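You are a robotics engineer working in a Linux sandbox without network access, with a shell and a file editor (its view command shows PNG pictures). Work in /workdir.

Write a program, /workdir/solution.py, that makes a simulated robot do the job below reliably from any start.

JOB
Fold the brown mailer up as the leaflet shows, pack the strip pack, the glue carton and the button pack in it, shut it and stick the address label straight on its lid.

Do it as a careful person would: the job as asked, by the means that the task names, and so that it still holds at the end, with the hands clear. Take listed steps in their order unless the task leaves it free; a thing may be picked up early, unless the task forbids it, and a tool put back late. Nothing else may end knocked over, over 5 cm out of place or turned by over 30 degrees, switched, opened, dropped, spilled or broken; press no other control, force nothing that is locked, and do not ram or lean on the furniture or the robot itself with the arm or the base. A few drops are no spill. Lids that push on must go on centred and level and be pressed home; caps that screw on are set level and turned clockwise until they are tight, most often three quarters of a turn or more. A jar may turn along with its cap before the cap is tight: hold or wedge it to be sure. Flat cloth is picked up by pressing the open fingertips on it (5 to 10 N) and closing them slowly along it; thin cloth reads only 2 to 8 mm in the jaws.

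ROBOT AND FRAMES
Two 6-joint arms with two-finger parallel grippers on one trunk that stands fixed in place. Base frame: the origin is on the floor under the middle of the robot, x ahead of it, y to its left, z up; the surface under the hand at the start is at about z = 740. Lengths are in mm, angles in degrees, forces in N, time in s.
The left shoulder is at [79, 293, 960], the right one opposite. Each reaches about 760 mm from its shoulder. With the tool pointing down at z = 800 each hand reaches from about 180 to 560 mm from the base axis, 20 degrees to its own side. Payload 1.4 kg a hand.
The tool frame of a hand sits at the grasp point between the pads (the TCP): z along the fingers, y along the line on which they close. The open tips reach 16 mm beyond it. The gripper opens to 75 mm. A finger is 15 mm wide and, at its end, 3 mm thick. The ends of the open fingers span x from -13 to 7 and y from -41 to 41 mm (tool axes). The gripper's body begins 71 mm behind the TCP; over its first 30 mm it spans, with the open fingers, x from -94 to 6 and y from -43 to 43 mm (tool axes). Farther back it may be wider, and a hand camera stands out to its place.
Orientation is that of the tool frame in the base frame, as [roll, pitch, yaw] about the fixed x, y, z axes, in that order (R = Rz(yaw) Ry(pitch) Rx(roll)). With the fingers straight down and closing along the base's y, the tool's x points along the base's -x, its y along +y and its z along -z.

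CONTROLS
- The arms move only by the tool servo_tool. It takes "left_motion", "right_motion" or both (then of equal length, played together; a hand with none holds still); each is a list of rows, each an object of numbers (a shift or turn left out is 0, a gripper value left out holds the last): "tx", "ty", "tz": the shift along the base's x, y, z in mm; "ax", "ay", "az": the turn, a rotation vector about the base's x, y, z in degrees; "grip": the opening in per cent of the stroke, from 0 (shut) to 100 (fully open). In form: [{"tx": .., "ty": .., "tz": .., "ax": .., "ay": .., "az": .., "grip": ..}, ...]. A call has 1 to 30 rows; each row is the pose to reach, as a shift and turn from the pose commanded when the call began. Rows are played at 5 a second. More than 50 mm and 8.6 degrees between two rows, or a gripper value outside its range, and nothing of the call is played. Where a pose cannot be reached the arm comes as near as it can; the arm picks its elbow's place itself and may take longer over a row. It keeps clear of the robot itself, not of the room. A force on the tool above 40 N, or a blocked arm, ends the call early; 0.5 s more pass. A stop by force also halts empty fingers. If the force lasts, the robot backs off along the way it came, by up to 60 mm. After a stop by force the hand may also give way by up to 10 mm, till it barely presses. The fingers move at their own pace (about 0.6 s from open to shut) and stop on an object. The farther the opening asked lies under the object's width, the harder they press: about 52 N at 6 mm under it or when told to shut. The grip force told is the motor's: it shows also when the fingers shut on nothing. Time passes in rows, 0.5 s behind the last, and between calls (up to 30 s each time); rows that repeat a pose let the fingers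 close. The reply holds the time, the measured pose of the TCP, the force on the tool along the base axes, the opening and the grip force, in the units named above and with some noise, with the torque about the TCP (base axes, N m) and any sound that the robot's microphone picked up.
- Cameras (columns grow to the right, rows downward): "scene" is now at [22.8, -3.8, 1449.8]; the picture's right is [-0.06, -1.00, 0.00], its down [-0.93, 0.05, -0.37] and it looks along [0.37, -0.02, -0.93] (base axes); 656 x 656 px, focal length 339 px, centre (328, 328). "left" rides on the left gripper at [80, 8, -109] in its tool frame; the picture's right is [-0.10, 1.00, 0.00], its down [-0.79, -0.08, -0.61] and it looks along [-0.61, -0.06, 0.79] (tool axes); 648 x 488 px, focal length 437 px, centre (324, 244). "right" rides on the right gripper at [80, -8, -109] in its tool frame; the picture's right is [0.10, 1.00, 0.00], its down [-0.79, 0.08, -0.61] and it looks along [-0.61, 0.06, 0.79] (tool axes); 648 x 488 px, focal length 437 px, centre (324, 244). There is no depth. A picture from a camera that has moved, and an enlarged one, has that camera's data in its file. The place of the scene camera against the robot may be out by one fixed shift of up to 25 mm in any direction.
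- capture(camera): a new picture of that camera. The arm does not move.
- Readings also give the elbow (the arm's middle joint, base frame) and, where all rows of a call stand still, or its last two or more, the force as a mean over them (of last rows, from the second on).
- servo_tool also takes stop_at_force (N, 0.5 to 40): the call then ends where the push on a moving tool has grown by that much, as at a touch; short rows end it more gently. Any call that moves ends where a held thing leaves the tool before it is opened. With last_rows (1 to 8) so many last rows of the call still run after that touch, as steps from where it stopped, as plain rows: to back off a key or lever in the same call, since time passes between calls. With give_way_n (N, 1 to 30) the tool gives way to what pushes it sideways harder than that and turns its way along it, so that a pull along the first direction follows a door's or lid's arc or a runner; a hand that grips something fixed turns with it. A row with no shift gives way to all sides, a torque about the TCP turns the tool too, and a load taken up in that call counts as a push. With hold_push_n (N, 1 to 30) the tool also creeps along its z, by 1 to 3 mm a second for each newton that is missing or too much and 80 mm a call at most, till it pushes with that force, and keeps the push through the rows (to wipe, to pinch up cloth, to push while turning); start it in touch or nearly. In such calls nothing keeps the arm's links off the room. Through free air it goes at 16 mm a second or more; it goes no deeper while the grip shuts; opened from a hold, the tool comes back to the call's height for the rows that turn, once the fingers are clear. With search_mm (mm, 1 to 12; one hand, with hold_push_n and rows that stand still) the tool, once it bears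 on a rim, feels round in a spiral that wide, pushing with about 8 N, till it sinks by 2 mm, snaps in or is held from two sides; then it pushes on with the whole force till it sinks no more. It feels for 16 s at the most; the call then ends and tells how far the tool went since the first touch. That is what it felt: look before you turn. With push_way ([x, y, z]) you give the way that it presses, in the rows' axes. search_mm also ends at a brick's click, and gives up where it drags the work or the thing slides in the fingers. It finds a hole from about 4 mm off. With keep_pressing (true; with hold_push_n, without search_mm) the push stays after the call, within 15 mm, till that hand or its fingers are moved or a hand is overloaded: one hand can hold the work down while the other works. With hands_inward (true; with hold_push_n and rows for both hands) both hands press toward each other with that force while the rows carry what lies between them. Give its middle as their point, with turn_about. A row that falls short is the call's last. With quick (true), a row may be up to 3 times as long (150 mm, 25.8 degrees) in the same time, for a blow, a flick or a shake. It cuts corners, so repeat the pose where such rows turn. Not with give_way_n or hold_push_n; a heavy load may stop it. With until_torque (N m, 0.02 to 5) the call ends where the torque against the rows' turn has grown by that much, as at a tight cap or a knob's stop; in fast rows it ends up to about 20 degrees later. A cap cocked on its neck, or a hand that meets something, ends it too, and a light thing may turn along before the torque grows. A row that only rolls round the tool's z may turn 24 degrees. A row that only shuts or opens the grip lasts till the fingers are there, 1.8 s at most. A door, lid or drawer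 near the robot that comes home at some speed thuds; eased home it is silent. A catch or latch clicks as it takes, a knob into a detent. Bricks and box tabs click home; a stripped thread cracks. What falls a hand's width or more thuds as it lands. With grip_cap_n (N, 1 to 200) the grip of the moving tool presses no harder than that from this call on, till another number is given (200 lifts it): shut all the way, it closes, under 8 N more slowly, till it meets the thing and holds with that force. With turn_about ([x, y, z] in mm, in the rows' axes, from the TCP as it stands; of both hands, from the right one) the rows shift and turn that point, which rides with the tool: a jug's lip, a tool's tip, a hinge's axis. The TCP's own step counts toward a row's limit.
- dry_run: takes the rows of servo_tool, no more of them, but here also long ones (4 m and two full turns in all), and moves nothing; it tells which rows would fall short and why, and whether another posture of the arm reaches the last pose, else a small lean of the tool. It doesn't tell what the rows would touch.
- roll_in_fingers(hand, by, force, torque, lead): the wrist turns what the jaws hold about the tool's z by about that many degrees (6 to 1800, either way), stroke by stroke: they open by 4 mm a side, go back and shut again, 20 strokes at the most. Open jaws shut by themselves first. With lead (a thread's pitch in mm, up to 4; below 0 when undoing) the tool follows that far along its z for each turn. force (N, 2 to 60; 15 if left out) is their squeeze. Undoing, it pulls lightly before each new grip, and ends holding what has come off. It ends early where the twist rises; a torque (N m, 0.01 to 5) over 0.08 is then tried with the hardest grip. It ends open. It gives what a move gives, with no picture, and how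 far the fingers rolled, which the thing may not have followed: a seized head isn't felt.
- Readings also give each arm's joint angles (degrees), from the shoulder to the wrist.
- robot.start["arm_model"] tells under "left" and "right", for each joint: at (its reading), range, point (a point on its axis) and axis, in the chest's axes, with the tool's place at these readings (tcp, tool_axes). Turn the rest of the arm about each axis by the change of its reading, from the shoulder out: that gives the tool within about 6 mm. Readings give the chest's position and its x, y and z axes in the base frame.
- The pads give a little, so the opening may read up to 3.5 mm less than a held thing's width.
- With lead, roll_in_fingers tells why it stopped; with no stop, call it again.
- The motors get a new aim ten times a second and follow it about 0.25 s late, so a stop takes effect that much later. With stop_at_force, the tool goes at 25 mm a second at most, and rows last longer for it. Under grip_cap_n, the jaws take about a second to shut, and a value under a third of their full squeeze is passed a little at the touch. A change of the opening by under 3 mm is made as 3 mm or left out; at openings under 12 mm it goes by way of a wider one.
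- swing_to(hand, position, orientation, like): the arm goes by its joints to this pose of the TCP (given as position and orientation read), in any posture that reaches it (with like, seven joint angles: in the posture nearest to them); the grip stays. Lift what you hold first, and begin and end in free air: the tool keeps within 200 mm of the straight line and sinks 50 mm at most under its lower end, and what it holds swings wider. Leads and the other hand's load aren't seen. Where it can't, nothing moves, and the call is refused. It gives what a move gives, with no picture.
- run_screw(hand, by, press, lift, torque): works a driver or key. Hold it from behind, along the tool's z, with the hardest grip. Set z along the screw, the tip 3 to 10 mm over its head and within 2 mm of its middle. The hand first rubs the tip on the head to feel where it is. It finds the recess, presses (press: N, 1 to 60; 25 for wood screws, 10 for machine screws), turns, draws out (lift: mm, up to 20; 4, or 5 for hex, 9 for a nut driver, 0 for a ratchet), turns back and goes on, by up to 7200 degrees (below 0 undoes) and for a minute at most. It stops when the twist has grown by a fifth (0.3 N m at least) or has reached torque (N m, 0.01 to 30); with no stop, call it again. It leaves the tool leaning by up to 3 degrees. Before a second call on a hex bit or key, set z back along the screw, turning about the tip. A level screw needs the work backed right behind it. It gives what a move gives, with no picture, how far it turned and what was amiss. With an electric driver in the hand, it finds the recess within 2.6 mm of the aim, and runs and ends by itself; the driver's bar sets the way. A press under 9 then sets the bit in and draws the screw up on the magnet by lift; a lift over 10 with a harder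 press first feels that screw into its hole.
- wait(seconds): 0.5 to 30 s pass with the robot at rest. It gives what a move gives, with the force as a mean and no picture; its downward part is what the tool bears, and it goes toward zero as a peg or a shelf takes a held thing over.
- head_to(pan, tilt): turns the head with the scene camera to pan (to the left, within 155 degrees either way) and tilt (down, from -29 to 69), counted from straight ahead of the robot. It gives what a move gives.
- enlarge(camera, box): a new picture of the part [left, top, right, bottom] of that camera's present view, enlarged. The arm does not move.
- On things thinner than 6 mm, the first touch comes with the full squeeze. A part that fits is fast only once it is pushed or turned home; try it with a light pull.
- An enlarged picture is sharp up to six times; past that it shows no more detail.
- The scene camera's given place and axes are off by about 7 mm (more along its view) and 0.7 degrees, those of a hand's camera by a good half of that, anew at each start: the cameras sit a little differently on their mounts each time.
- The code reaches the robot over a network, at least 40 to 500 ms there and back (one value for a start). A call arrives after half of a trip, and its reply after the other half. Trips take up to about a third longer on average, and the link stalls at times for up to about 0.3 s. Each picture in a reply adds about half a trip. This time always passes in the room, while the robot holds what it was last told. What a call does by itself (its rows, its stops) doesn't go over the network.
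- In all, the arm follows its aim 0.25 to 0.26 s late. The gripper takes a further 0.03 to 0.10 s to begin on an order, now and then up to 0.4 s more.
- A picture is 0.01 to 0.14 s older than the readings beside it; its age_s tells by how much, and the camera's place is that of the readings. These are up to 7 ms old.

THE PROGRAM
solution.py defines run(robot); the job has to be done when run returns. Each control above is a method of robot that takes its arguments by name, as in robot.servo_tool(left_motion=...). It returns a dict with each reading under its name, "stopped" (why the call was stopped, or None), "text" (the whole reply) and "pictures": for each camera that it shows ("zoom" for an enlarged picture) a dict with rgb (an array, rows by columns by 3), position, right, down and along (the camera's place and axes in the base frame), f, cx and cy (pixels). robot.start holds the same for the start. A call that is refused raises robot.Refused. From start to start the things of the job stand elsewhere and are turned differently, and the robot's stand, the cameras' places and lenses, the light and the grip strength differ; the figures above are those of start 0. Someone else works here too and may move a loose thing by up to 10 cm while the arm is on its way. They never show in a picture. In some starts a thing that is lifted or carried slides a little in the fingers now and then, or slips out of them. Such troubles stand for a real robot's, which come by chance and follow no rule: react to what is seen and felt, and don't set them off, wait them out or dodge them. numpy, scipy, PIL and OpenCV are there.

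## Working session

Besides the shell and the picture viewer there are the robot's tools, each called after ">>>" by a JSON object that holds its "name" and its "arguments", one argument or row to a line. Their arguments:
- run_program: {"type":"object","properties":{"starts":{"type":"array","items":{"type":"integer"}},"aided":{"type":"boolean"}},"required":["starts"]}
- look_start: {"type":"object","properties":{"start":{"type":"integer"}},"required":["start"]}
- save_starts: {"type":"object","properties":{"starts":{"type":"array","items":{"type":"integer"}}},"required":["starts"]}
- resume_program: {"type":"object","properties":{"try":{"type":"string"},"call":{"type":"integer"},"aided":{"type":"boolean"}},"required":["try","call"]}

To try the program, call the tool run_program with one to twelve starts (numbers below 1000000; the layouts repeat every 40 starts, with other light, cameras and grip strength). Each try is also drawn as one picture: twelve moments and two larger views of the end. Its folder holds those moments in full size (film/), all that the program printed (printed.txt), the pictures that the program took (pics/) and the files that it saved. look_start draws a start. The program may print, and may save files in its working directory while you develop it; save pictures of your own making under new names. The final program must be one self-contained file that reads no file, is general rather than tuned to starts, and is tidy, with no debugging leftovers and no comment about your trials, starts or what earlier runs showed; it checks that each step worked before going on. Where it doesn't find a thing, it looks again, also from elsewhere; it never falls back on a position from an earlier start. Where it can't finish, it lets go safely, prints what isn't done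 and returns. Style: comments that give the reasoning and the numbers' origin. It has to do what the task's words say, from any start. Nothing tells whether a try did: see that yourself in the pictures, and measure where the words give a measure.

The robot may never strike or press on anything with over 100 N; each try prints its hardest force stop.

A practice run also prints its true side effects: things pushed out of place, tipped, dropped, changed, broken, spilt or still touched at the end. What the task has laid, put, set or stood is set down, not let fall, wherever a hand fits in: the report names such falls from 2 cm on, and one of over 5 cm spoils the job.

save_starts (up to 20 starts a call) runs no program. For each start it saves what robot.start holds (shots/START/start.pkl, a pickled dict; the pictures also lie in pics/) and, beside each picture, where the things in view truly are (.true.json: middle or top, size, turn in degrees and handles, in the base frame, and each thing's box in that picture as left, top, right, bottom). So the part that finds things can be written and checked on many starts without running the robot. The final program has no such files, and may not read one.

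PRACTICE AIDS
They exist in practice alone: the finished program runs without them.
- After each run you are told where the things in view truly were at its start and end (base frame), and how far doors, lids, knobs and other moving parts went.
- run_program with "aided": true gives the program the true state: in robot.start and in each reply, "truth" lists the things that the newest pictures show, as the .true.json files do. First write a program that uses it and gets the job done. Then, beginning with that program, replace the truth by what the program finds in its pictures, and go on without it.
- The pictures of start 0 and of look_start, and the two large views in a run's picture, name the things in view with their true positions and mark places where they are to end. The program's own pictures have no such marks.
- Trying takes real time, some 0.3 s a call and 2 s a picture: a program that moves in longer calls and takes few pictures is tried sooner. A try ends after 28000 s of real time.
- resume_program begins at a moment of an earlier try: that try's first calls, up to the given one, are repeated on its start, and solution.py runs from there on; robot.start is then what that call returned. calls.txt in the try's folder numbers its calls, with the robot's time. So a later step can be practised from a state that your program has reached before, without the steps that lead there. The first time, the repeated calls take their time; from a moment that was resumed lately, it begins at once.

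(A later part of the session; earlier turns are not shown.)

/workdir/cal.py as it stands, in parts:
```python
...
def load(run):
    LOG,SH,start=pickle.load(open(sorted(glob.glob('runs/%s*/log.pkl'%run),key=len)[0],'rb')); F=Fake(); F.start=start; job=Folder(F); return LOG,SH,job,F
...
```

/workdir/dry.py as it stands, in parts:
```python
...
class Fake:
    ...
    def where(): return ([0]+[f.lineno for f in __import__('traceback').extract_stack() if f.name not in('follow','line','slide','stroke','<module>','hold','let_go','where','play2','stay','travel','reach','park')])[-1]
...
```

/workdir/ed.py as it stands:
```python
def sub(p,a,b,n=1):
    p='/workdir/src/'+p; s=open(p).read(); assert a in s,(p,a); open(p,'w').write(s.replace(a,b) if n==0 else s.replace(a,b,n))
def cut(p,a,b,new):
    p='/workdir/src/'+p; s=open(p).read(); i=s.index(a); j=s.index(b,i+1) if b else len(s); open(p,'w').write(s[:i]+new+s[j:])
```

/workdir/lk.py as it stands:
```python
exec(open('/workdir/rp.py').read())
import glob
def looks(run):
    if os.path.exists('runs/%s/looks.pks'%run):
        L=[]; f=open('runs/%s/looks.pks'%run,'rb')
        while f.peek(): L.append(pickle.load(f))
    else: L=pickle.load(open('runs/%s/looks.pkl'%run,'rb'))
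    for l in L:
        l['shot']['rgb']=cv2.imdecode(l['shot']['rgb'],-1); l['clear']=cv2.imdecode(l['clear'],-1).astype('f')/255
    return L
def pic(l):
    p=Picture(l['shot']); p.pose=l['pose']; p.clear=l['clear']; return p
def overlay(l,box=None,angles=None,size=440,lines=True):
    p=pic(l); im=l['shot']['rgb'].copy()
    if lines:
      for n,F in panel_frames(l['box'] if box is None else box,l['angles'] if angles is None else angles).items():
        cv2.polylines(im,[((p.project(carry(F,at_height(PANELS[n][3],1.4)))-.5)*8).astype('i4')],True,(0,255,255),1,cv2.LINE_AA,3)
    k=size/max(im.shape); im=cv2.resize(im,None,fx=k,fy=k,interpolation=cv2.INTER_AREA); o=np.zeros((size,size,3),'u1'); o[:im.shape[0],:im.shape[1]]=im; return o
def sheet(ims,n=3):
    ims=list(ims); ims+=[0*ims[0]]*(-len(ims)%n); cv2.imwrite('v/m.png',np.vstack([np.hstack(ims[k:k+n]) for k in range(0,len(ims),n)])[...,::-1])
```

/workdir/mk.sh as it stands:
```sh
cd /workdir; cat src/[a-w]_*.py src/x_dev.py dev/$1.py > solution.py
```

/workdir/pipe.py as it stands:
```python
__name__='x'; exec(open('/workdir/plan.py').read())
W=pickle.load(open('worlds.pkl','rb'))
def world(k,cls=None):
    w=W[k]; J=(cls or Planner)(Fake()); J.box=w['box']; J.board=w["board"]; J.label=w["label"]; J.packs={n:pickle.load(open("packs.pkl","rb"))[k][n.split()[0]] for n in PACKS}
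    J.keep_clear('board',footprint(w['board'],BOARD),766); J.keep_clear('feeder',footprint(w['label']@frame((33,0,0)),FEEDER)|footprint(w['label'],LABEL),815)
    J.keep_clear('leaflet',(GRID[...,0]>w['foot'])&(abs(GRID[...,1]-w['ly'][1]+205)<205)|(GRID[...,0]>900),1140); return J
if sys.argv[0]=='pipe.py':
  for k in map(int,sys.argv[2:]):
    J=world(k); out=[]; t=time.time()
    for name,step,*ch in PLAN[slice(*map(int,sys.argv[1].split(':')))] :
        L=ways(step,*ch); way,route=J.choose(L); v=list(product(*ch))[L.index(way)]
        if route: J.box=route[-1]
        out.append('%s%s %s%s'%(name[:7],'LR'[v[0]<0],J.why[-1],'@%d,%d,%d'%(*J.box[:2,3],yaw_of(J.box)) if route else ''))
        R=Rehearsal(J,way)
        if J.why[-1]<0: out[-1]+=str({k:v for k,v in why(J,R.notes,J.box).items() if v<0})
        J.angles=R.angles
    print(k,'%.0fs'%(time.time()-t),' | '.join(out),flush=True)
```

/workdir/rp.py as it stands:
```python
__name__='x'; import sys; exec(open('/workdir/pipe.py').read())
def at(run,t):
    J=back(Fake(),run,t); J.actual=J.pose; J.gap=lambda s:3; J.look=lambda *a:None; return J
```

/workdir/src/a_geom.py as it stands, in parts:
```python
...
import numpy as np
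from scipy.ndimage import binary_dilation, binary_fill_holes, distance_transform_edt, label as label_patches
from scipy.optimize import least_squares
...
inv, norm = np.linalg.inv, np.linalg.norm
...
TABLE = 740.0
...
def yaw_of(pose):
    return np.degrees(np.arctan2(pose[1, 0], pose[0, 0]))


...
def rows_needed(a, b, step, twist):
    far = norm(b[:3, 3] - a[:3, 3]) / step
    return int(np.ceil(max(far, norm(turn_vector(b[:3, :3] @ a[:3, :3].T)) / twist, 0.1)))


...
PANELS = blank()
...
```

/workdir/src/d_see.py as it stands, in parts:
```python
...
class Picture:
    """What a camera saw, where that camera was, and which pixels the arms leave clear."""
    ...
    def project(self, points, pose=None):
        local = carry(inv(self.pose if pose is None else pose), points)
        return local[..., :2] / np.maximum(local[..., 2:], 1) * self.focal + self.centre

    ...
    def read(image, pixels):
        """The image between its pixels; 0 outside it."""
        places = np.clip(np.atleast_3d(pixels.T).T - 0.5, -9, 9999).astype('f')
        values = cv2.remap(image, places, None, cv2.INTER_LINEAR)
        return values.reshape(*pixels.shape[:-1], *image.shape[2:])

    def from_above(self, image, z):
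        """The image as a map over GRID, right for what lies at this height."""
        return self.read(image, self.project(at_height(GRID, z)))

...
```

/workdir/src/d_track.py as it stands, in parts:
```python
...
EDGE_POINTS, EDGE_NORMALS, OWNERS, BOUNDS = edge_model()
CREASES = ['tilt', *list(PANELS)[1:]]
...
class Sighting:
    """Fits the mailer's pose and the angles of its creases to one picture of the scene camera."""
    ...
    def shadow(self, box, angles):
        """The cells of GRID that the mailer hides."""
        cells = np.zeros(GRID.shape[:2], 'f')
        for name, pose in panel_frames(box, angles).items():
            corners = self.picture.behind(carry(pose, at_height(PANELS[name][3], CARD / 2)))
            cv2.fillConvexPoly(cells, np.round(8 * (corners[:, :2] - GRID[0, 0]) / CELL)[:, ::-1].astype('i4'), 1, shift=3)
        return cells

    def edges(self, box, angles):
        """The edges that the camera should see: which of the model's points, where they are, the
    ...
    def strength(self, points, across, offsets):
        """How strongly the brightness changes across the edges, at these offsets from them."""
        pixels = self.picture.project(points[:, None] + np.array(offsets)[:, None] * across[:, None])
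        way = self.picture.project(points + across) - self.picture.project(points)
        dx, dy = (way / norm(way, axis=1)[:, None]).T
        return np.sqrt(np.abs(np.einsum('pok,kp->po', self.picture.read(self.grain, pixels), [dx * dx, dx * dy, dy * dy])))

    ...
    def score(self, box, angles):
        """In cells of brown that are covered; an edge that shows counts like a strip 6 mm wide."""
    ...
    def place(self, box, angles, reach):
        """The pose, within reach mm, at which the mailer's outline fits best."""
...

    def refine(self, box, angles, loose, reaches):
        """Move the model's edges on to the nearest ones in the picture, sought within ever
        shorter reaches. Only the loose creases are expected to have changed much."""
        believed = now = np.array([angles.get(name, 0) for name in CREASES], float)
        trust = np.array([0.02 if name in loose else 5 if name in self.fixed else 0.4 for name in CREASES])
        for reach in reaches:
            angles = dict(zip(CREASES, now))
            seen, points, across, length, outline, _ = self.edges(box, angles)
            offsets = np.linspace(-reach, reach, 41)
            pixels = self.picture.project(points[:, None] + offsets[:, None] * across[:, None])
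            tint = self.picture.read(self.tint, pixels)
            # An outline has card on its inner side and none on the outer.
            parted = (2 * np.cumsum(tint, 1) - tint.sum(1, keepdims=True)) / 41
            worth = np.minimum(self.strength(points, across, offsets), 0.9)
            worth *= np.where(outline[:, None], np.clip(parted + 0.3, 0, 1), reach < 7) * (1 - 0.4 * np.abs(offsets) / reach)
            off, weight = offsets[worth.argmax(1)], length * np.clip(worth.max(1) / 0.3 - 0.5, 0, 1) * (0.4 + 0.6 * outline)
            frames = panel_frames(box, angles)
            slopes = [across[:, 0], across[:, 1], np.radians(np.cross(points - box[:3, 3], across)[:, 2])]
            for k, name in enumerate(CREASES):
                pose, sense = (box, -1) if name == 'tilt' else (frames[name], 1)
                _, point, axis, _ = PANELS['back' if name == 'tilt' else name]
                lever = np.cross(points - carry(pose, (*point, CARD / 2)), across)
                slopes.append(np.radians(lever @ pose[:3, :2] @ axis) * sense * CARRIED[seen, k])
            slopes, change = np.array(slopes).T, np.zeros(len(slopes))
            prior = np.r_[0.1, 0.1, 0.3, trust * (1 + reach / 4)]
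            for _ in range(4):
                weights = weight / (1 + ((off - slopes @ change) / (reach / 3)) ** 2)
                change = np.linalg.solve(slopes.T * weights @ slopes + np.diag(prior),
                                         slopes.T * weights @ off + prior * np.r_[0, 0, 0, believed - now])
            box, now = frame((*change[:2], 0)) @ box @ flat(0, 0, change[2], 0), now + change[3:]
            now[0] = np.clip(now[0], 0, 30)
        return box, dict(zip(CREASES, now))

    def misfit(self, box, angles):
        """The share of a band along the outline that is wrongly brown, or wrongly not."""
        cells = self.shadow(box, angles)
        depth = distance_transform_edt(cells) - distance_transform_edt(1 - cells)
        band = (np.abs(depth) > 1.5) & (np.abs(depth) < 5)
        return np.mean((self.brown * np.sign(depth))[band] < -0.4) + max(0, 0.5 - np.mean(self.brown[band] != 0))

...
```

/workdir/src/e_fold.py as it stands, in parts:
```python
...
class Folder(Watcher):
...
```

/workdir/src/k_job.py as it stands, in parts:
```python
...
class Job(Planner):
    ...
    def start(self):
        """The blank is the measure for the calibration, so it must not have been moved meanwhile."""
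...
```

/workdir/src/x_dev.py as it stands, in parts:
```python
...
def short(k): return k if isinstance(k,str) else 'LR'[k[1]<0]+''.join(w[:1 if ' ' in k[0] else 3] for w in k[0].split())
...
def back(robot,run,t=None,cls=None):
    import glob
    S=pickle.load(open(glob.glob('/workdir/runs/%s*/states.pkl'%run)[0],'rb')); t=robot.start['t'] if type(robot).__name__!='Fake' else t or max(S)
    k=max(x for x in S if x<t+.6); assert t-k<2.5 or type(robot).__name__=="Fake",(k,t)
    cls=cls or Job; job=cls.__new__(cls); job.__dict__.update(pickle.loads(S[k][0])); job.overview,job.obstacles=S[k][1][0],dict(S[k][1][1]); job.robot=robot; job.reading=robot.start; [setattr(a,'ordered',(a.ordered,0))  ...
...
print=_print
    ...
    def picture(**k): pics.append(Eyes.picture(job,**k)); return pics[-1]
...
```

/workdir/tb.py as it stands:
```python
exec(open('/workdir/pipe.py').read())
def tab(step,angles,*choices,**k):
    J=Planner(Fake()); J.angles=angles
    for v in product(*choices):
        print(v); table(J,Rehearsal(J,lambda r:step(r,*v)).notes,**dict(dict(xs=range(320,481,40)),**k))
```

```bash
cd /workdir && cat > t31.py <<'E'
exec(open('/workdir/lk.py').read())
ims=[]
for a in sys.argv[1:]:
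    r,t=a.split(':'); L=looks(r); l=min(L,key=lambda l:abs(l['t']-float(t)))
    J=back(Fake(),r,max(x for x in pickle.load(open('runs/%s/states.pkl'%r,'rb')) if x<=l['t']))
    S=Sighting(pic(l),l['card'],J.obstacles,())
    ims.append(overlay(l)); b=S.brown; sh=S.shadow(l['box'],l['angles'])
    im=np.dstack([(b+1)*127,(b+1)*127,255*sh]).astype('u1')[:160,100:280][::-1,::-1]; z=np.zeros((440,440,3),'u1'); im=cv2.resize(im,None,fx=2.4,fy=2.4,interpolation=0); z[:im.shape[0],:im.shape[1]]=im; ims.append(z); print(l['card'])
sheet(ims[::2]+ims[1::2],len(ims)//2)
E
python3 t31.py 102_start43:507 102_start43:552 102_start64:364
```

```text
[218.5 173.3 137.9]
[218.5 173.3 137.9]
[183.8 162.  139.4]
```

View /workdir/v/m.png

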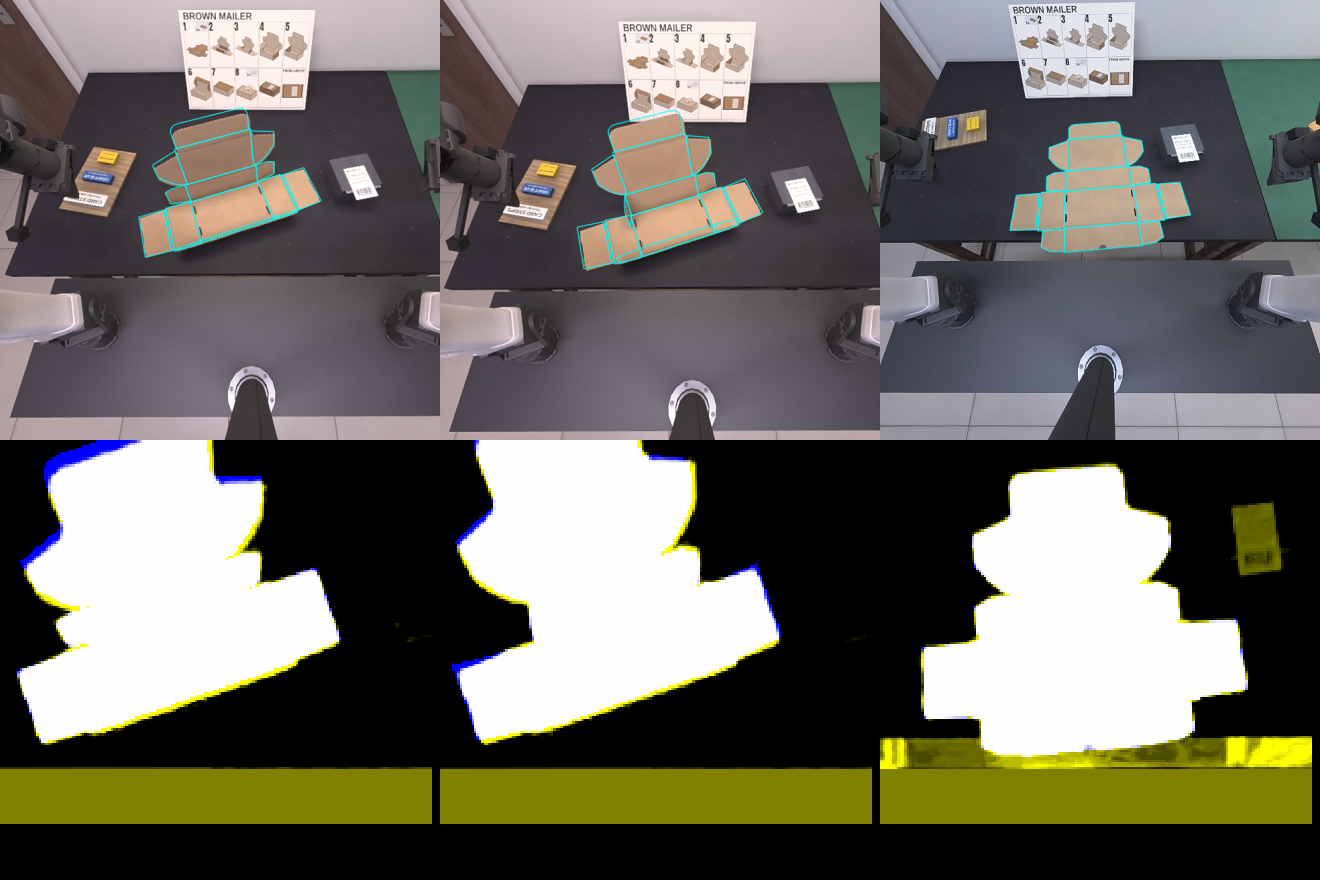

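```bash
cd /workdir && cat > t32.py <<'E'
exec(open('/workdir/rp.py').read())
ims=[];out=[]
for k in range(40):
    S=pickle.load(open('shots/%d/start.pkl'%k,'rb')); p=Picture(S['pictures']['scene'])
    m=p.from_above(p.rgb,TABLE)[:60,90:290]; prof=np.median(m.mean(2),1)
    ims.append(cv2.resize(m[::-1,::-1].clip(0,255).astype('u1'),None,fx=1.3,fy=2))
cv2.imwrite('v/m.png',np.vstack([np.hstack(ims[k:k+5]) for k in range(0,40,5)])[...,::-1])
E
python3 t32.py
```

```text
(no output)
```

View /workdir/v/m.png

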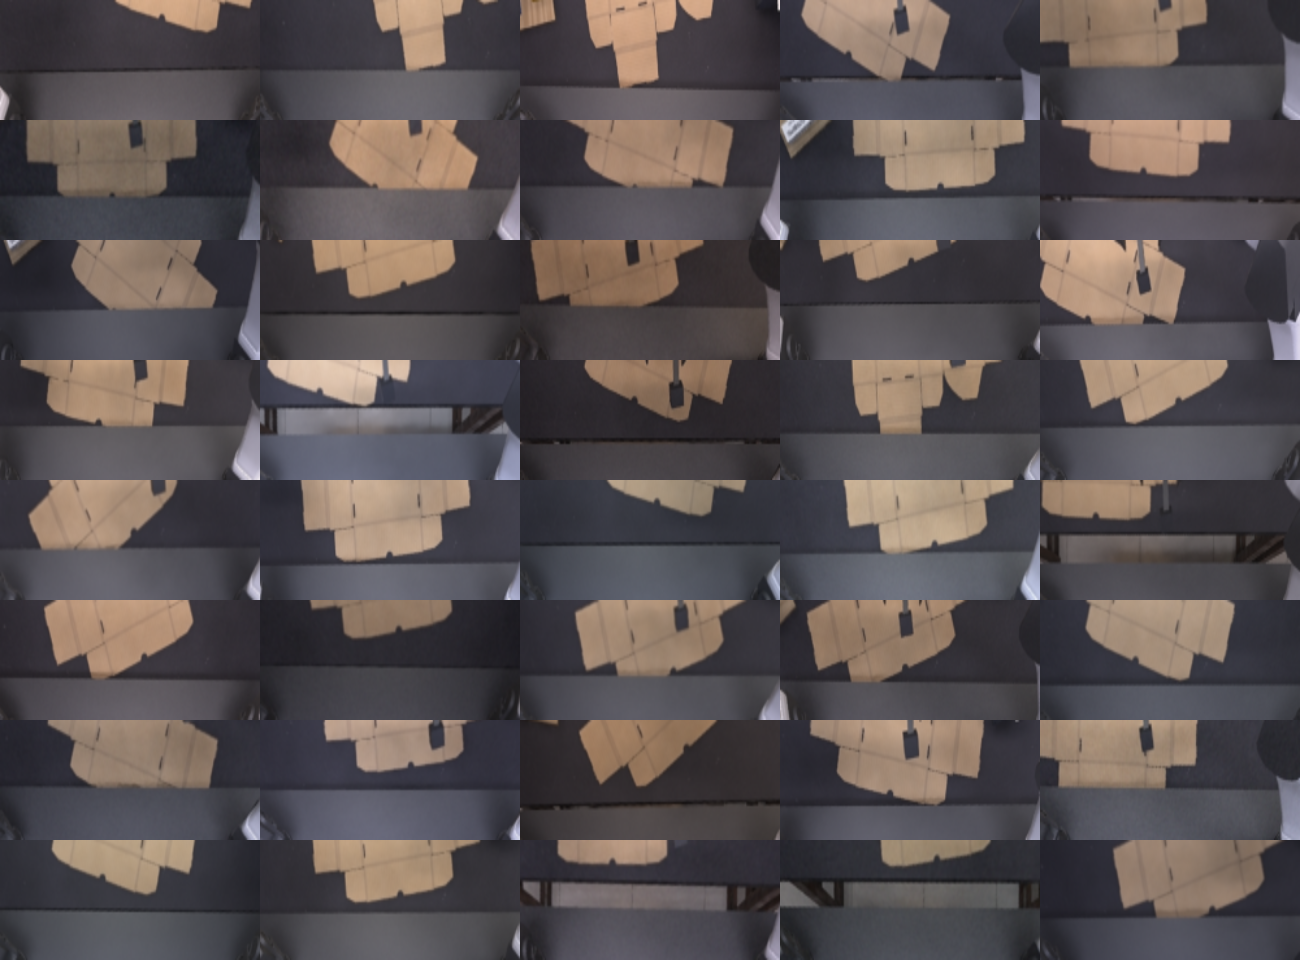

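```bash
cd /workdir && cat > t32.py <<'E'
exec(open('/workdir/tb.py').read())
out=[]
for k in range(40):
    S=pickle.load(open('shots/%d/start.pkl'%k,'rb')); p=Picture(S['pictures']['scene'])
    m=p.from_above(p.rgb,TABLE)[:60,120:260]; b=m[...,2]; card=(m[...,0]>1.15*m[...,2]+5)
    prof=np.array([np.median(r[~c]) if (~c).sum()>10 else np.nan for r,c in zip(b,card)]); ref=np.nanmedian(prof[45:])
    out.append('%d:%d'%(k,100+4*np.flatnonzero(prof>1.6*ref).max()))
    if k in(16,24,37,38): print(k,prof[20:45].round(),ref,W[k]['box'][:2,3],W[k]['foot'])
print(*out)
tab(Folder.crease_back,{},[1],(12,19),(-5,10),xs=range(360,441,20),ps=range(-10,21,10))
E
python3 t32.py
```

```text
Traceback (most recent call last):
  File "/workdir/t32.py", line 7, in <module>
    out.append('%d:%d'%(k,100+4*np.flatnonzero(prof>1.6*ref).max()))
                                ~~~~~~~~~~~~~~~~~~~~~~~~~~~~~~~~^^
ValueError: zero-size array to reduction operation maximum which has no identity
```

```bash
cd /workdir && sed -i 's/np.flatnonzero(prof>1.6\*ref).max()/np.flatnonzero(prof>1.6*ref).max(initial=0)/' t32.py && python3 t32.py
```

```text
16 [111. 111. 107.  94.  93.  98. 108. 119. 129. 133. 136. 137. 137. 137. 139. 129.  59.  54.  77.  80.  79.  80.  80.  80.  81.] 83.790085 [405. 161.] 841.0
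24 [50. 52. 55. 62. 73. 80. 86. 90. 92. 95. 96. 99. 62. 33. 51. 54. 54. 54. 53. 52. 53. 53. 53. 54. 54.] 56.31532 [413. 212.] 809.0
37 [ 84.  83.  83.  82.  84.  91. 103. 106. 106. 107. 109. 110. 110. 109. 107. 108. 107.  77.  42.  46.  56.  58.  58.  58.  58.] 56.03717 [417. 116.] 829.0
38 [78. 78. 78. 77. 77. 77. 85. 87. 88. 90. 92. 93. 94. 95. 95. 95. 95. 96. 71. 31. 39. 53. 55. 55. 54.] 53.863937 [421. -47.] 841.0
0:124 1:116 2:100 3:100 4:132 5:108 6:200 7:200 8:180 9:100 10:196 11:100 12:100 13:168 14:100 15:124 16:236 17:100 18:100 19:200 20:196 21:112 22:100 23:100 24:224 25:144 26:128 27:100 28:100 29:100 30:180 31:148 32:100 33:164 34:100 35:100 36:188 37:244 38:248 39:140
(1, 12, -5)
 best 19 [380.  50.] 0.0 {'commanded plate': 19}
420   .      |         |         |         
400   10     |   .0    |         |         
380  3320    |   32.   |    ..   |         
360 .....    |  ....   |   00.   |         
(1, 12, 10)
 best 19 [380.  50.] 0.0 {'commanded plate': 19}
420   .      |         |         |         
400  110     |   20    |         |         
380  3320    |  333.   |    11   |         
360 .....    | .....   |   000.  |     .   
(1, 19, -5)
 best 26 [400.   0.] 0.0 {}
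420   00     |         |         |         
400   220    |   .52   |      0  |         
380  33330   |   3330  |    .20  |         
360 ......   |  .....  |   0000. |         
(1, 19, 10)
 best 26 [400.   0.] 0.0 {}
420   00     |    .    |         |         
400  2220    |   552   |      .  |         
380  33330   |  33330  |    142  |         
360 ......   | ......  |   00000 |         
```

```bash
cd /workdir && cat > t33.py <<'E'
exec(open('/workdir/lk.py').read())
r,t=sys.argv[1].split(':'); L=looks(r); l=min(L,key=lambda l:abs(l['t']-float(t)))
J=back(Fake(),r,max(x for x in pickle.load(open('runs/%s/states.pkl'%r,'rb')) if x<=l['t']))
S=Sighting(pic(l),l['card'],J.obstacles,()); f=lambda b,a:(np.r_[b[:2,3],yaw_of(b)],{short(k):int(v) for k,v in a.items() if abs(v)>2},int(S.score(b,a)),round(S.misfit(b,a),3))
T=J.offset@l['true']['M'],l['true']['angles']
print('true',f(*T)); print('before',f(*l['before'])); print('got',f(l['box'],l['angles']))
R=S.refine(*T,['front'],(6,4,3)); print('ref',f(*R))
b=S.place(*l['before'],50); print('placed',f(b,l['before'][1])); a=l['before'][1]
for reach in (20,12,6,4): b,a=S.refine(b,a,['front'],(reach,)); print(reach,f(b,a))
sheet([overlay(l,*T,size=650),overlay(l,*R,size=650)],2)
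E
python3 t33.py 102_start43:507; python3 t33.py 102_start43:552
```

```text
true (array([374.1,  59.5,  19.2]), {'Rbe': -11, 'front': 66, 'back': 81, 'Rwin': -4, 'Lbe': -11}, 11307, np.float64(0.0))
before (array([364.3,  60.8,  16.2]), {'front': 82, 'back': 83, 'Lfe': 2, 'Lbe': -6, 'Lout': 2, 'Rbe': -7, 'Rwin': -2, 'Rinn': 3}, 9687, np.float64(0.174))
got (array([373.2,  60.8,  18.9]), {'front': 74, 'back': 76, 'Lbe': -11, 'Lout': 3, 'Rbe': -9, 'Rout': 2, 'Rinn': 4}, 10564, np.float64(0.103))
ref (array([372.8,  60.6,  18.9]), {'front': 72, 'back': 77, 'Lbe': -10, 'Lout': 3, 'Rbe': -9, 'Rwin': -3, 'Rout': 4}, 10670, np.float64(0.097))
placed (array([374.5,  60.8,  18.2]), {'front': 82, 'back': 83, 'Lfe': 2, 'Lbe': -6, 'Lout': 2, 'Rbe': -7, 'Rwin': -2, 'Rinn': 3}, 10770, np.float64(0.109))
20 (array([373.3,  59.7,  18.7]), {'front': 81, 'back': 79, 'lid': 2, 'Lfe': 2, 'Lbe': -6, 'Lout': 5, 'Rbe': -7, 'Rwin': -2, 'Rout': 2, 'Rinn': 2}, 11301, np.float64(0.017))
12 (array([371.4,  58.8,  18.9]), {'front': 81, 'back': 75, 'lid': 3, 'Lfe': 2, 'Lbe': -7, 'Lout': 8, 'Rbe': -7, 'Rout': 4}, 10932, np.float64(0.059))
6 (array([371.3,  59.5,  19. ]), {'front': 90, 'back': 73, 'lid': 3, 'Lbe': -8, 'Lwin': 2, 'Lout': 9, 'Rfe': 2, 'Rbe': -7, 'Rout': 7, 'Rinn': 2}, 10475, np.float64(0.113))
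4 (array([371.1,  60. ,  18.9]), {'front': 92, 'back': 72, 'lid': 2, 'Lbe': -9, 'Lwin': 3, 'Lout': 10, 'Rfe': 3, 'Rbe': -6, 'Rout': 8, 'Rinn': 2}, 10192, np.float64(0.13))
true (array([374.1,  59.5,  19.2]), {'Rbe': -11, 'front': 66, 'back': 68, 'Rwin': -4, 'Lbe': 82}, 12162, np.float64(0.0))
before (array([373.2,  60.8,  18.9]), {'front': 74, 'back': 76, 'Lbe': 85, 'Lout': 3, 'Rbe': -9, 'Rout': 2, 'Rinn': 4}, 10927, np.float64(0.109))
got (array([371. ,  59.9,  19.2]), {'front': 87, 'back': 62, 'Lbe': 80, 'Lout': 13, 'Rbe': -5, 'Rout': 5, 'Rinn': 8}, 11596, np.float64(0.064))
ref (array([372.9,  61.2,  18.8]), {'front': 72, 'back': 66, 'Lbe': 81, 'Lout': 3, 'Rbe': -9, 'Rwin': -3, 'Rout': 5}, 11714, np.float64(0.05))
placed (array([376.6,  60.8,  20.9]), {'front': 74, 'back': 76, 'Lbe': 85, 'Lout': 3, 'Rbe': -9, 'Rout': 2, 'Rinn': 4}, 10667, np.float64(0.142))
20 (array([372. ,  60.1,  19.4]), {'front': 76, 'back': 70, 'Lbe': 84, 'Lout': 2, 'Rbe': -10, 'Rout': 5, 'Rinn': 4}, 11819, np.float64(0.029))
12 (array([371. ,  60.2,  19. ]), {'front': 74, 'back': 67, 'Lbe': 83, 'Lout': 4, 'Rbe': -10, 'Rwin': -2, 'Rout': 7, 'Rinn': 3}, 11997, np.float64(0.008))
6 (array([371. ,  60.3,  18.9]), {'front': 77, 'back': 64, 'lid': -2, 'Lbe': 83, 'Lout': 7, 'Rbe': -8, 'Rwin': -2, 'Rout': 9, 'Rinn': 3}, 11448, np.float64(0.059))
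4 (array([371. ,  60.5,  18.9]), {'front': 80, 'back': 64, 'lid': -2, 'Lbe': 82, 'Lout': 8, 'Rbe': -7, 'Rwin': -2, 'Rout': 10, 'Rinn': 3}, 11594, np.float64(0.065))
```

```bash
cd /workdir && cat >> t33.py <<'E'
ims=[]
for bb,aa in (T,R):
    im=l['shot']['rgb']; _,P,Ac,ln,o,_=S.edges(bb,aa); px=S.picture.project(P); lo=px.min(0).astype(int)-12; hi=px.max(0).astype(int)+12; k=640/max(hi-lo)
    im=cv2.resize(im[lo[1]:hi[1],lo[0]:hi[0]],None,fx=k,fy=k,interpolation=cv2.INTER_CUBIC)
    for p,q in zip(px,o): cv2.circle(im,(((p-lo)*k-.5)*8).astype(int).tolist(),10,(0,255,255) if q else (255,0,255),-1,cv2.LINE_AA,3)
    z=np.zeros((650,650,3),'u1'); z[:im.shape[0],:im.shape[1]]=im; ims.append(z)
sheet(ims,2); print(R[1]['tilt'])
E
python3 t33.py 102_start43:507 | tail -1
```

```text
0.0
```

View /workdir/v/m.png

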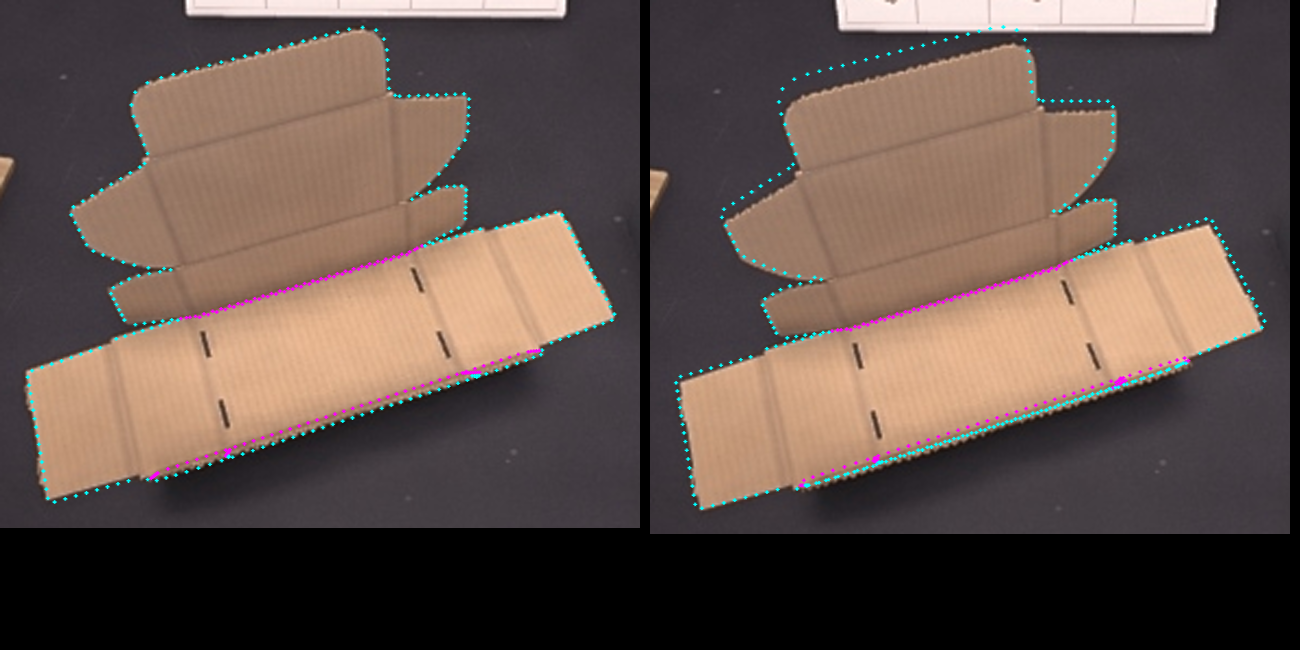

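```bash
cd /workdir && cat >> t33.py <<'E'
self=S; box,angles=T; reach=6
seen, points, across, length, outline, _ = self.edges(box, angles)
offsets = np.linspace(-reach, reach, 41)
pixels = self.picture.project(points[:, None] + offsets[:, None] * across[:, None])
tint = self.picture.read(self.tint, pixels)
parted = (2 * np.cumsum(tint, 1) - tint.sum(1, keepdims=True)) / 41
st=self.strength(points, across, offsets); worth = np.minimum(st, 0.9)
worth *= np.where(outline[:, None], np.clip(parted + 0.3, 0, 1), reach < 7) * (1 - 0.4 * np.abs(offsets) / reach)
off=offsets[worth.argmax(1)]
for k,n in enumerate(PANELS):
    m=(OWNERS[seen]==k)&outline
    if m.sum()>8: print('@',short(n),m.sum(),np.percentile(off[m],[10,50,90]),np.median(offsets[st[m].argmax(1)]),np.median(offsets[parted[m].argmax(1)]),np.median(st[m].max(1)).round(1))
for i in range(3): box,angles=S.refine(box,angles,['front'],(6,)); print('@',f(box,angles))
E
python3 t33.py 102_start43:507 | grep @
```

```text
@ front 26 [0.7 1.8 2.4] -0.2999999999999998 3.4499999999999993 2.8
@ tuck 33 [0.  0.  1.1] -0.2999999999999998 1.7999999999999998 1.9
@ Lfe 9 [0.  1.2 3.4] -0.6000000000000005 3.0 2.4
@ Lbe 18 [2.  2.8 4.2] 1.65 5.25 1.5
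@ Lwin 20 [0.  0.6 1.8] 0.0 2.4000000000000004 1.7
@ Lout 9 [2.3 3.6 4.2] 1.5 6.0 2.0
@ Linn 31 [0.  3.  3.6] 1.7999999999999998 5.1 2.2
@ Rfe 12 [1.6 2.4 3.8] 0.5999999999999996 4.199999999999999 2.6
@ Rbe 18 [1.8 2.8 4.2] 0.7499999999999996 4.95 1.5
@ Rwin 20 [0.  0.  2.9] -0.9000000000000004 1.7999999999999998 1.7
@ Rinn 31 [1.2 2.1 3.3] 0.8999999999999995 3.9000000000000004 2.3
@ (array([373.5,  60.2,  19. ]), {'front': 68, 'back': 79, 'Lbe': -10, 'Lwin': 2, 'Lout': 2, 'Rbe': -9, 'Rwin': -3, 'Rout': 3}, 11192, np.float64(0.022))
@ (array([373. ,  60.5,  18.9]), {'front': 70, 'back': 77, 'tuck': 2, 'Lbe': -9, 'Lwin': 3, 'Lout': 3, 'Rbe': -8, 'Rwin': -2, 'Rout': 4}, 10816, np.float64(0.091))
@ (array([372.3,  60.4,  18.9]), {'front': 75, 'back': 75, 'tuck': 2, 'Lbe': -9, 'Lwin': 4, 'Lout': 5, 'Rbe': -7, 'Rout': 6}, 10352, np.float64(0.115))
```

```bash
cd /workdir && cat > t34.py <<'E'
exec(open('/workdir/lk.py').read())
E=[];t0=time.time();n=0
for r in sorted(sum([glob.glob('runs/%s*'%a) for a in sys.argv[1:]],[])):
    r=r[5:]; L=looks(r); ST=pickle.load(open('runs/%s/states.pkl'%r,'rb')); J=back(Fake(),r,max(ST))
    for i,l in enumerate(L[1:],1):
        J.box,J.angles=l['before']; J.seen=l['seen']; J.locked=l['locked']; J.picture=lambda **k:pic(l); n+=1
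        try: globals()['checked_look'].__kwdefaults__['_l'](J,*l['creases'])
        except Failed: sys.stdout.write('%s %d LOST\n'%(r,l['t'])); continue
        d=inv(J.offset@l['true']['M'])@J.box; tr={k:v for k,v in l['true']['angles'].items() if l['t']-l['true']['when'][k]<1 and k[0] not in('top','inner')}
        bad={short(k):(int(J.angles[k]),int(v)) for k,v in tr.items() if abs(v-J.angles[k])>5}; E.append((*d[:2,3],yaw_of(d),1000*min(J.misfit),len(J.misfit),np.abs([v-J.angles[k] for k,v in tr.items()]+[0]).max()))
        if bad or min(J.misfit)>.012 or rows_needed(d,np.eye(4),4,1.5)>1: sys.stdout.write('%s %d %s %s %s\n'%(r[4:],l['t'],np.r_[d[:2,3],yaw_of(d)],bad,np.round(1000*np.array(J.misfit))))
sys.stdout.write('n %d t %.1f rms %s\n'%(n,(time.time()-t0)/n,np.sqrt(np.mean(np.square(E),0)).round(2).tolist()))
E
sh mk.sh f1; cp solution.py /tmp/sol_old.py; OMP_NUM_THREADS=1 python3 t34.py 102 2>&1 | tail -22
python3 - <<'E'
exec(open('/workdir/ed.py').read())
sub('d_track.py',"""            worth = np.minimum(self.strength(points, across, offsets), 0.9)
""","""            strength = self.strength(points, across, offsets)
            worth = np.minimum(strength, 0.9) * (strength == maximum_filter1d(strength, 3))
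""")
sub('a_geom.py',"from scipy.ndimage import binary_dilation, binary_fill_holes, distance_transform_edt, label as label_patches","from scipy.ndimage import (binary_dilation, binary_fill_holes, distance_transform_edt, label as label_patches,\n                           maximum_filter1d)")
E
sh mk.sh f1; OMP_NUM_THREADS=1 python3 t34.py 102 2>&1 | tail -22
```

```text
start52 477 [-2.1 -2.2 -0.1] {'Lfe': (7, 0), 'Lbe': (6, 0)} [1.]
start52 531 [-2.7 -2.2 -0.1] {'Lfe': (6, 0), 'Lbe': (6, 0)} [1.]
start52 600 [-0.4 -0.3 -0.1] {'Lfe': (7, 0)} [9.]
start52 651 [-1.  -0.6 -0.1] {'Lfe': (5, 0)} [0.]
start52 688 [-0.9 -0.6  0.1] {'Lfe': (5, 0)} [0.]
start52 1289 [-0.6 -0.9 -0. ] {'Lout': (20, 13)} [0.]
start60 299 [-0.3 -0.9  0.5] {'Lfe': (5, 0)} [1.]
start60 330 [-1.1 -1.6  0.1] {'Lfe': (6, 0)} [1.]
start60 359 [-0.6 -1.6  0.1] {'Lfe': (7, 0)} [2.]
start60 397 [-1.2 -1.9 -0.1] {'Lfe': (7, 0), 'Lbe': (5, 0)} [1.]
start60 446 [-1.1 -1.7  0.2] {'Lfe': (7, 0), 'Lbe': (5, 0)} [2.]
start60 491 [-1.1 -1.6  0.2] {'Lfe': (7, 0), 'Lbe': (5, 0)} [2.]
start64 247 [-1.6 -0.3 -0.6] {'Lfe': (5, 0)} [1.]
start64 276 [-2.2  0.3 -0.4] {'Lfe': (6, 0)} [2.]
start64 314 [-3.4  0.3 -0.4] {'Lfe': (5, 0)} [2.]
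start64 364 [-4.2  0.6 -0.2] {'Lfe': (5, 0), 'Lbe': (5, 0)} [35. 35. 36.]
start64 451 [-4.   0.9 -0.5] {'Lfe': (6, 0), 'Lbe': (6, 0)} [19. 19.]
start64 495 [-3.7  1.1 -0.4] {'Lfe': (8, 0), 'Lbe': (5, 0)} [19. 19.]
start64 541 [-3.7  0.7 -0.4] {'Lfe': (7, 0), 'Lbe': (5, 0)} [9.]
start66 1135 [-1.2  1.1  0.1] {'Lfe': (89, 76)} [0.]
start66 1262 [-0.8 -0.2  0.4] {'Rfe': (77, 65)} [0.]
n 96 t 1.0 rms [1.57, 1.01, 0.27, 7.66, 1.16, 8.7]
102_start43 506 LOST
start43 551 [-1.5  1.1 -0.1] {'Lout': (6, 0)} [65. 72. 70.]
start43 580 [-23.9   3.4  -0.3] {'Lout': (30, 0)} [54. 59. 54.]
start43 663 [-0.6  1.   0.1] {'Lfe': (3, 18)} [23. 23.]
start47 474 [-0.8 -0.1 -0.1] {'Rfe': (5, 0)} [2.]
start52 391 [-1.2 -0.4  0.1] {'Lfe': (5, 0)} [0.]
start52 600 [-0.3  0.3 -0.2] {'Lfe': (6, 0)} [0.]
start64 364 [-2.6  1.5 -0.4] {} [34. 33. 33.]
start64 451 [-1.9  1.6 -0.6] {} [27. 27. 27.]
start64 495 [-2.1  1.3 -0.4] {} [13. 13.]
start66 1135 [-0.8  1.3  0.1] {'Lfe': (85, 76)} [0.]
start66 1262 [-0.6 -0.3  0.4] {'Rfe': (78, 65)} [0.]
n 96 t 1.0 rms [2.66, 0.8, 0.28, 10.17, 1.2, 4.92]
```

```bash
cd /workdir && cat >> t33.py <<'E'
sys.stdout.write('%s\n'%[(np.round(S.misfit(T[0],dict(T[1],back=b)),3),int(S.score(T[0],dict(T[1],back=b)))) for b in range(76,85)])
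import inspect
src=open('src/d_track.py').read(); a=src.index('    def refine'); b=src.index('    def misfit'); import textwrap
code=textwrap.dedent(src[a:b]).replace("        box, now = frame","        print('@',change[:3],{short(n):round(c,1) for n,c in zip(CREASES,change[3:]) if abs(c)>.3}); r=off-slopes@change; print('@',{short(n):(np.round(np.mean(off[m]),1),np.round(np.mean(r[m]),1),np.round(weights[m].sum())) for k,n in enumerate(PANELS) if (m:=OWNERS[seen]==k).sum()>5})\n        box, now = frame")
exec(code); refine(S,*T,['front'],(6,6))
E
python3 t33.py 102_start43:507 | tail -5 | sed 's/np.float64//g'
```

```text
[((0.104), 10586), ((0.092), 10709), ((0.064), 10896), ((0.025), 11101), ((0.0), 11299), ((0.0), 11350), ((0.009), 11238), ((0.052), 11073), ((0.088), 10852)]
@ [-0.9  1.2 -0.3] {'tilt': (-0.3), 'front': (1.0), 'back': (-1.1), 'lid': (1.4), 'tuck': (-0.4), 'Lbe': (0.9), 'Lwin': (0.3), 'Lout': (1.9), 'Rbe': (1.3), 'Rout': (2.2)}
@ {'floor': ((-1.2), (-0.8), (9.0)), 'front': ((-3.5), (-3.3), (20.0)), 'back': ((-0.8), (-1.1), (8.0)), 'tuck': ((-0.4), (-0.2), (28.0)), 'Lfe': ((-3.0), (-2.9), (5.0)), 'Lbe': ((2.2), (1.5), (10.0)), 'Lwin': ((0.3), (-0.0), (15.0)), 'Lout': ((0.9), (0.2), (8.0)), 'Linn': ((1.1), (-0.3), (25.0)), 'Rfe': ((-2.0), (-1.6), (5.0)), 'Rbe': ((1.6), (1.4), (9.0)), 'Rwin': ((-0.3), (0.3), (15.0)), 'Rout': ((0.2), (0.4), (5.0)), 'Rinn': ((0.5), (-0.1), (26.0))}
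@ [ 0. -0. -0.] {'front': (-0.5), 'Lbe': (0.3), 'Rfe': (-0.3)}
@ {'floor': ((-0.7), (-0.8), (9.0)), 'front': ((-3.4), (-3.5), (17.0)), 'back': ((-1.0), (-1.0), (8.0)), 'tuck': ((-0.6), (-0.1), (28.0)), 'Lfe': ((-2.2), (-2.4), (4.0)), 'Lbe': ((1.2), (1.2), (11.0)), 'Lwin': ((-0.3), (-0.1), (15.0)), 'Lout': ((0.1), (0.1), (6.0)), 'Linn': ((-0.3), (-0.2), (25.0)), 'Rfe': ((-2.1), (-2.1), (4.0)), 'Rbe': ((1.6), (1.7), (9.0)), 'Rwin': ((0.3), (0.3), (15.0)), 'Rout': ((0.5), (0.5), (6.0)), 'Rinn': ((-0.0), (-0.1), (26.0))}
```

```bash
cd /workdir && python3 - <<'E'
exec(open('/workdir/ed.py').read())
sub('d_track.py',"""        for reach in reaches:
            angles = dict(zip(CREASES, now))
""","""        # A floor that lies on the table stays there.
        trust[0] = 0.4 if believed[0] > 1 else 1e4
        for reach in reaches:
            angles = dict(zip(CREASES, now))
""")
sub('d_track.py',"            now[0] = np.clip(now[0], 0, 30)\n","")
E
sh mk.sh f1; OMP_NUM_THREADS=1 python3 t34.py 102 2>&1 | tail -22
```

```text
start43 580 [-25.    3.1  -0.2] {'Lout': (26, 0)} [86. 66. 66.]
start47 474 [-0.8 -0.1 -0.1] {'Rfe': (5, 0)} [2.]
start52 354 [-0.8 -0.8 -0.4] {'Lfe': (5, 0)} [1.]
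start52 600 [-0.   0.2 -0.2] {'Lfe': (7, 0)} [0.]
start64 364 [-2.5  1.6 -0.4] {} [33. 33. 33.]
start64 451 [-1.9  1.5 -0.6] {'Lfe': (6, 0)} [25. 26. 26.]
start64 495 [-2.3  1.3 -0.4] {} [13. 13.]
start64 541 [-2.3  0.7 -0.3] {'Lfe': (5, 0)} [5.]
start66 1135 [0.1 1.1 0.1] {'Lfe': (88, 76)} [0.]
start66 1262 [-0.7 -0.2  0.4] {'Rfe': (78, 65)} [0.]
n 96 t 0.7 rms [2.7, 0.78, 0.28, 8.18, 1.15, 4.49]
```

```bash
cd /workdir && python3 t33.py 102_start43:580 | head -9 | sed 's/np.float64//g' | cut -c1-220; python3 t31.py 102_start43:580 102_start66:1135 102_start66:1262 >/dev/null
```

```text
true (array([386. ,  72.5,  22.1]), {'Rbe': -11, 'front': 52, 'back': 69, 'Rwin': -4, 'Lbe': 82}, 12471, (0.0))
before (array([371. ,  59.9,  19.2]), {'front': 87, 'back': 62, 'Lbe': 80, 'Lout': 13, 'Rbe': -5, 'Rout': 5, 'Rinn': 8}, 10044, (0.212))
got (array([385.2,  74. ,  22. ]), {'front': 51, 'back': 68, 'Lbe': 82, 'Lout': 2, 'Rbe': -6, 'Rinn': 3}, 12537, (0.0))
ref (array([386. ,  73.7,  22. ]), {'front': 52, 'back': 69, 'Lbe': 83, 'Rbe': -10, 'Rwin': -5}, 12500, (0.0))
placed (array([371. ,  70.1,  21.2]), {'front': 87, 'back': 62, 'Lbe': 80, 'Lout': 13, 'Rbe': -5, 'Rout': 5, 'Rinn': 8}, 10889, (0.066))
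20 (array([366.1,  64.7,  22.3]), {'front': 82, 'back': 55, 'lid': 3, 'tuck': 2, 'Lbe': 81, 'Lout': 20, 'Rfe': -2, 'Rbe': -7, 'Rwin': -3, 'Rout': 7, 'Rinn': 9}, 11271, (0.057))
12 (array([365.1,  64.5,  22.2]), {'front': 84, 'back': 52, 'lid': 6, 'tuck': 3, 'Lbe': 82, 'Lwin': -2, 'Lout': 24, 'Rbe': -10, 'Rwin': -4, 'Rout': 9, 'Rtop': 2, 'Rinn': 10}, 11375, (0.058))
6 (array([363.8,  65.2,  22.1]), {'front': 86, 'back': 51, 'lid': 6, 'tuck': 4, 'Lbe': 83, 'Lwin': -3, 'Lout': 25, 'Ltop': 2, 'Linn': 2, 'Rbe': -11, 'Rwin': -5, 'Rout': 11, 'Rtop': 3, 'Rinn': 11}, 11365, (0.061))
4 (array([363.4,  65.5,  22.1]), {'front': 87, 'back': 50, 'lid': 6, 'tuck': 4, 'Lfe': 2, 'Lbe': 84, 'Lwin': -3, 'Lout': 26, 'Ltop': 2, 'Linn': 2, 'Rbe': -12, 'Rwin': -5, 'Rout': 11, 'Rtop': 4, 'Rinn': 11}, 11353, (0.064
```

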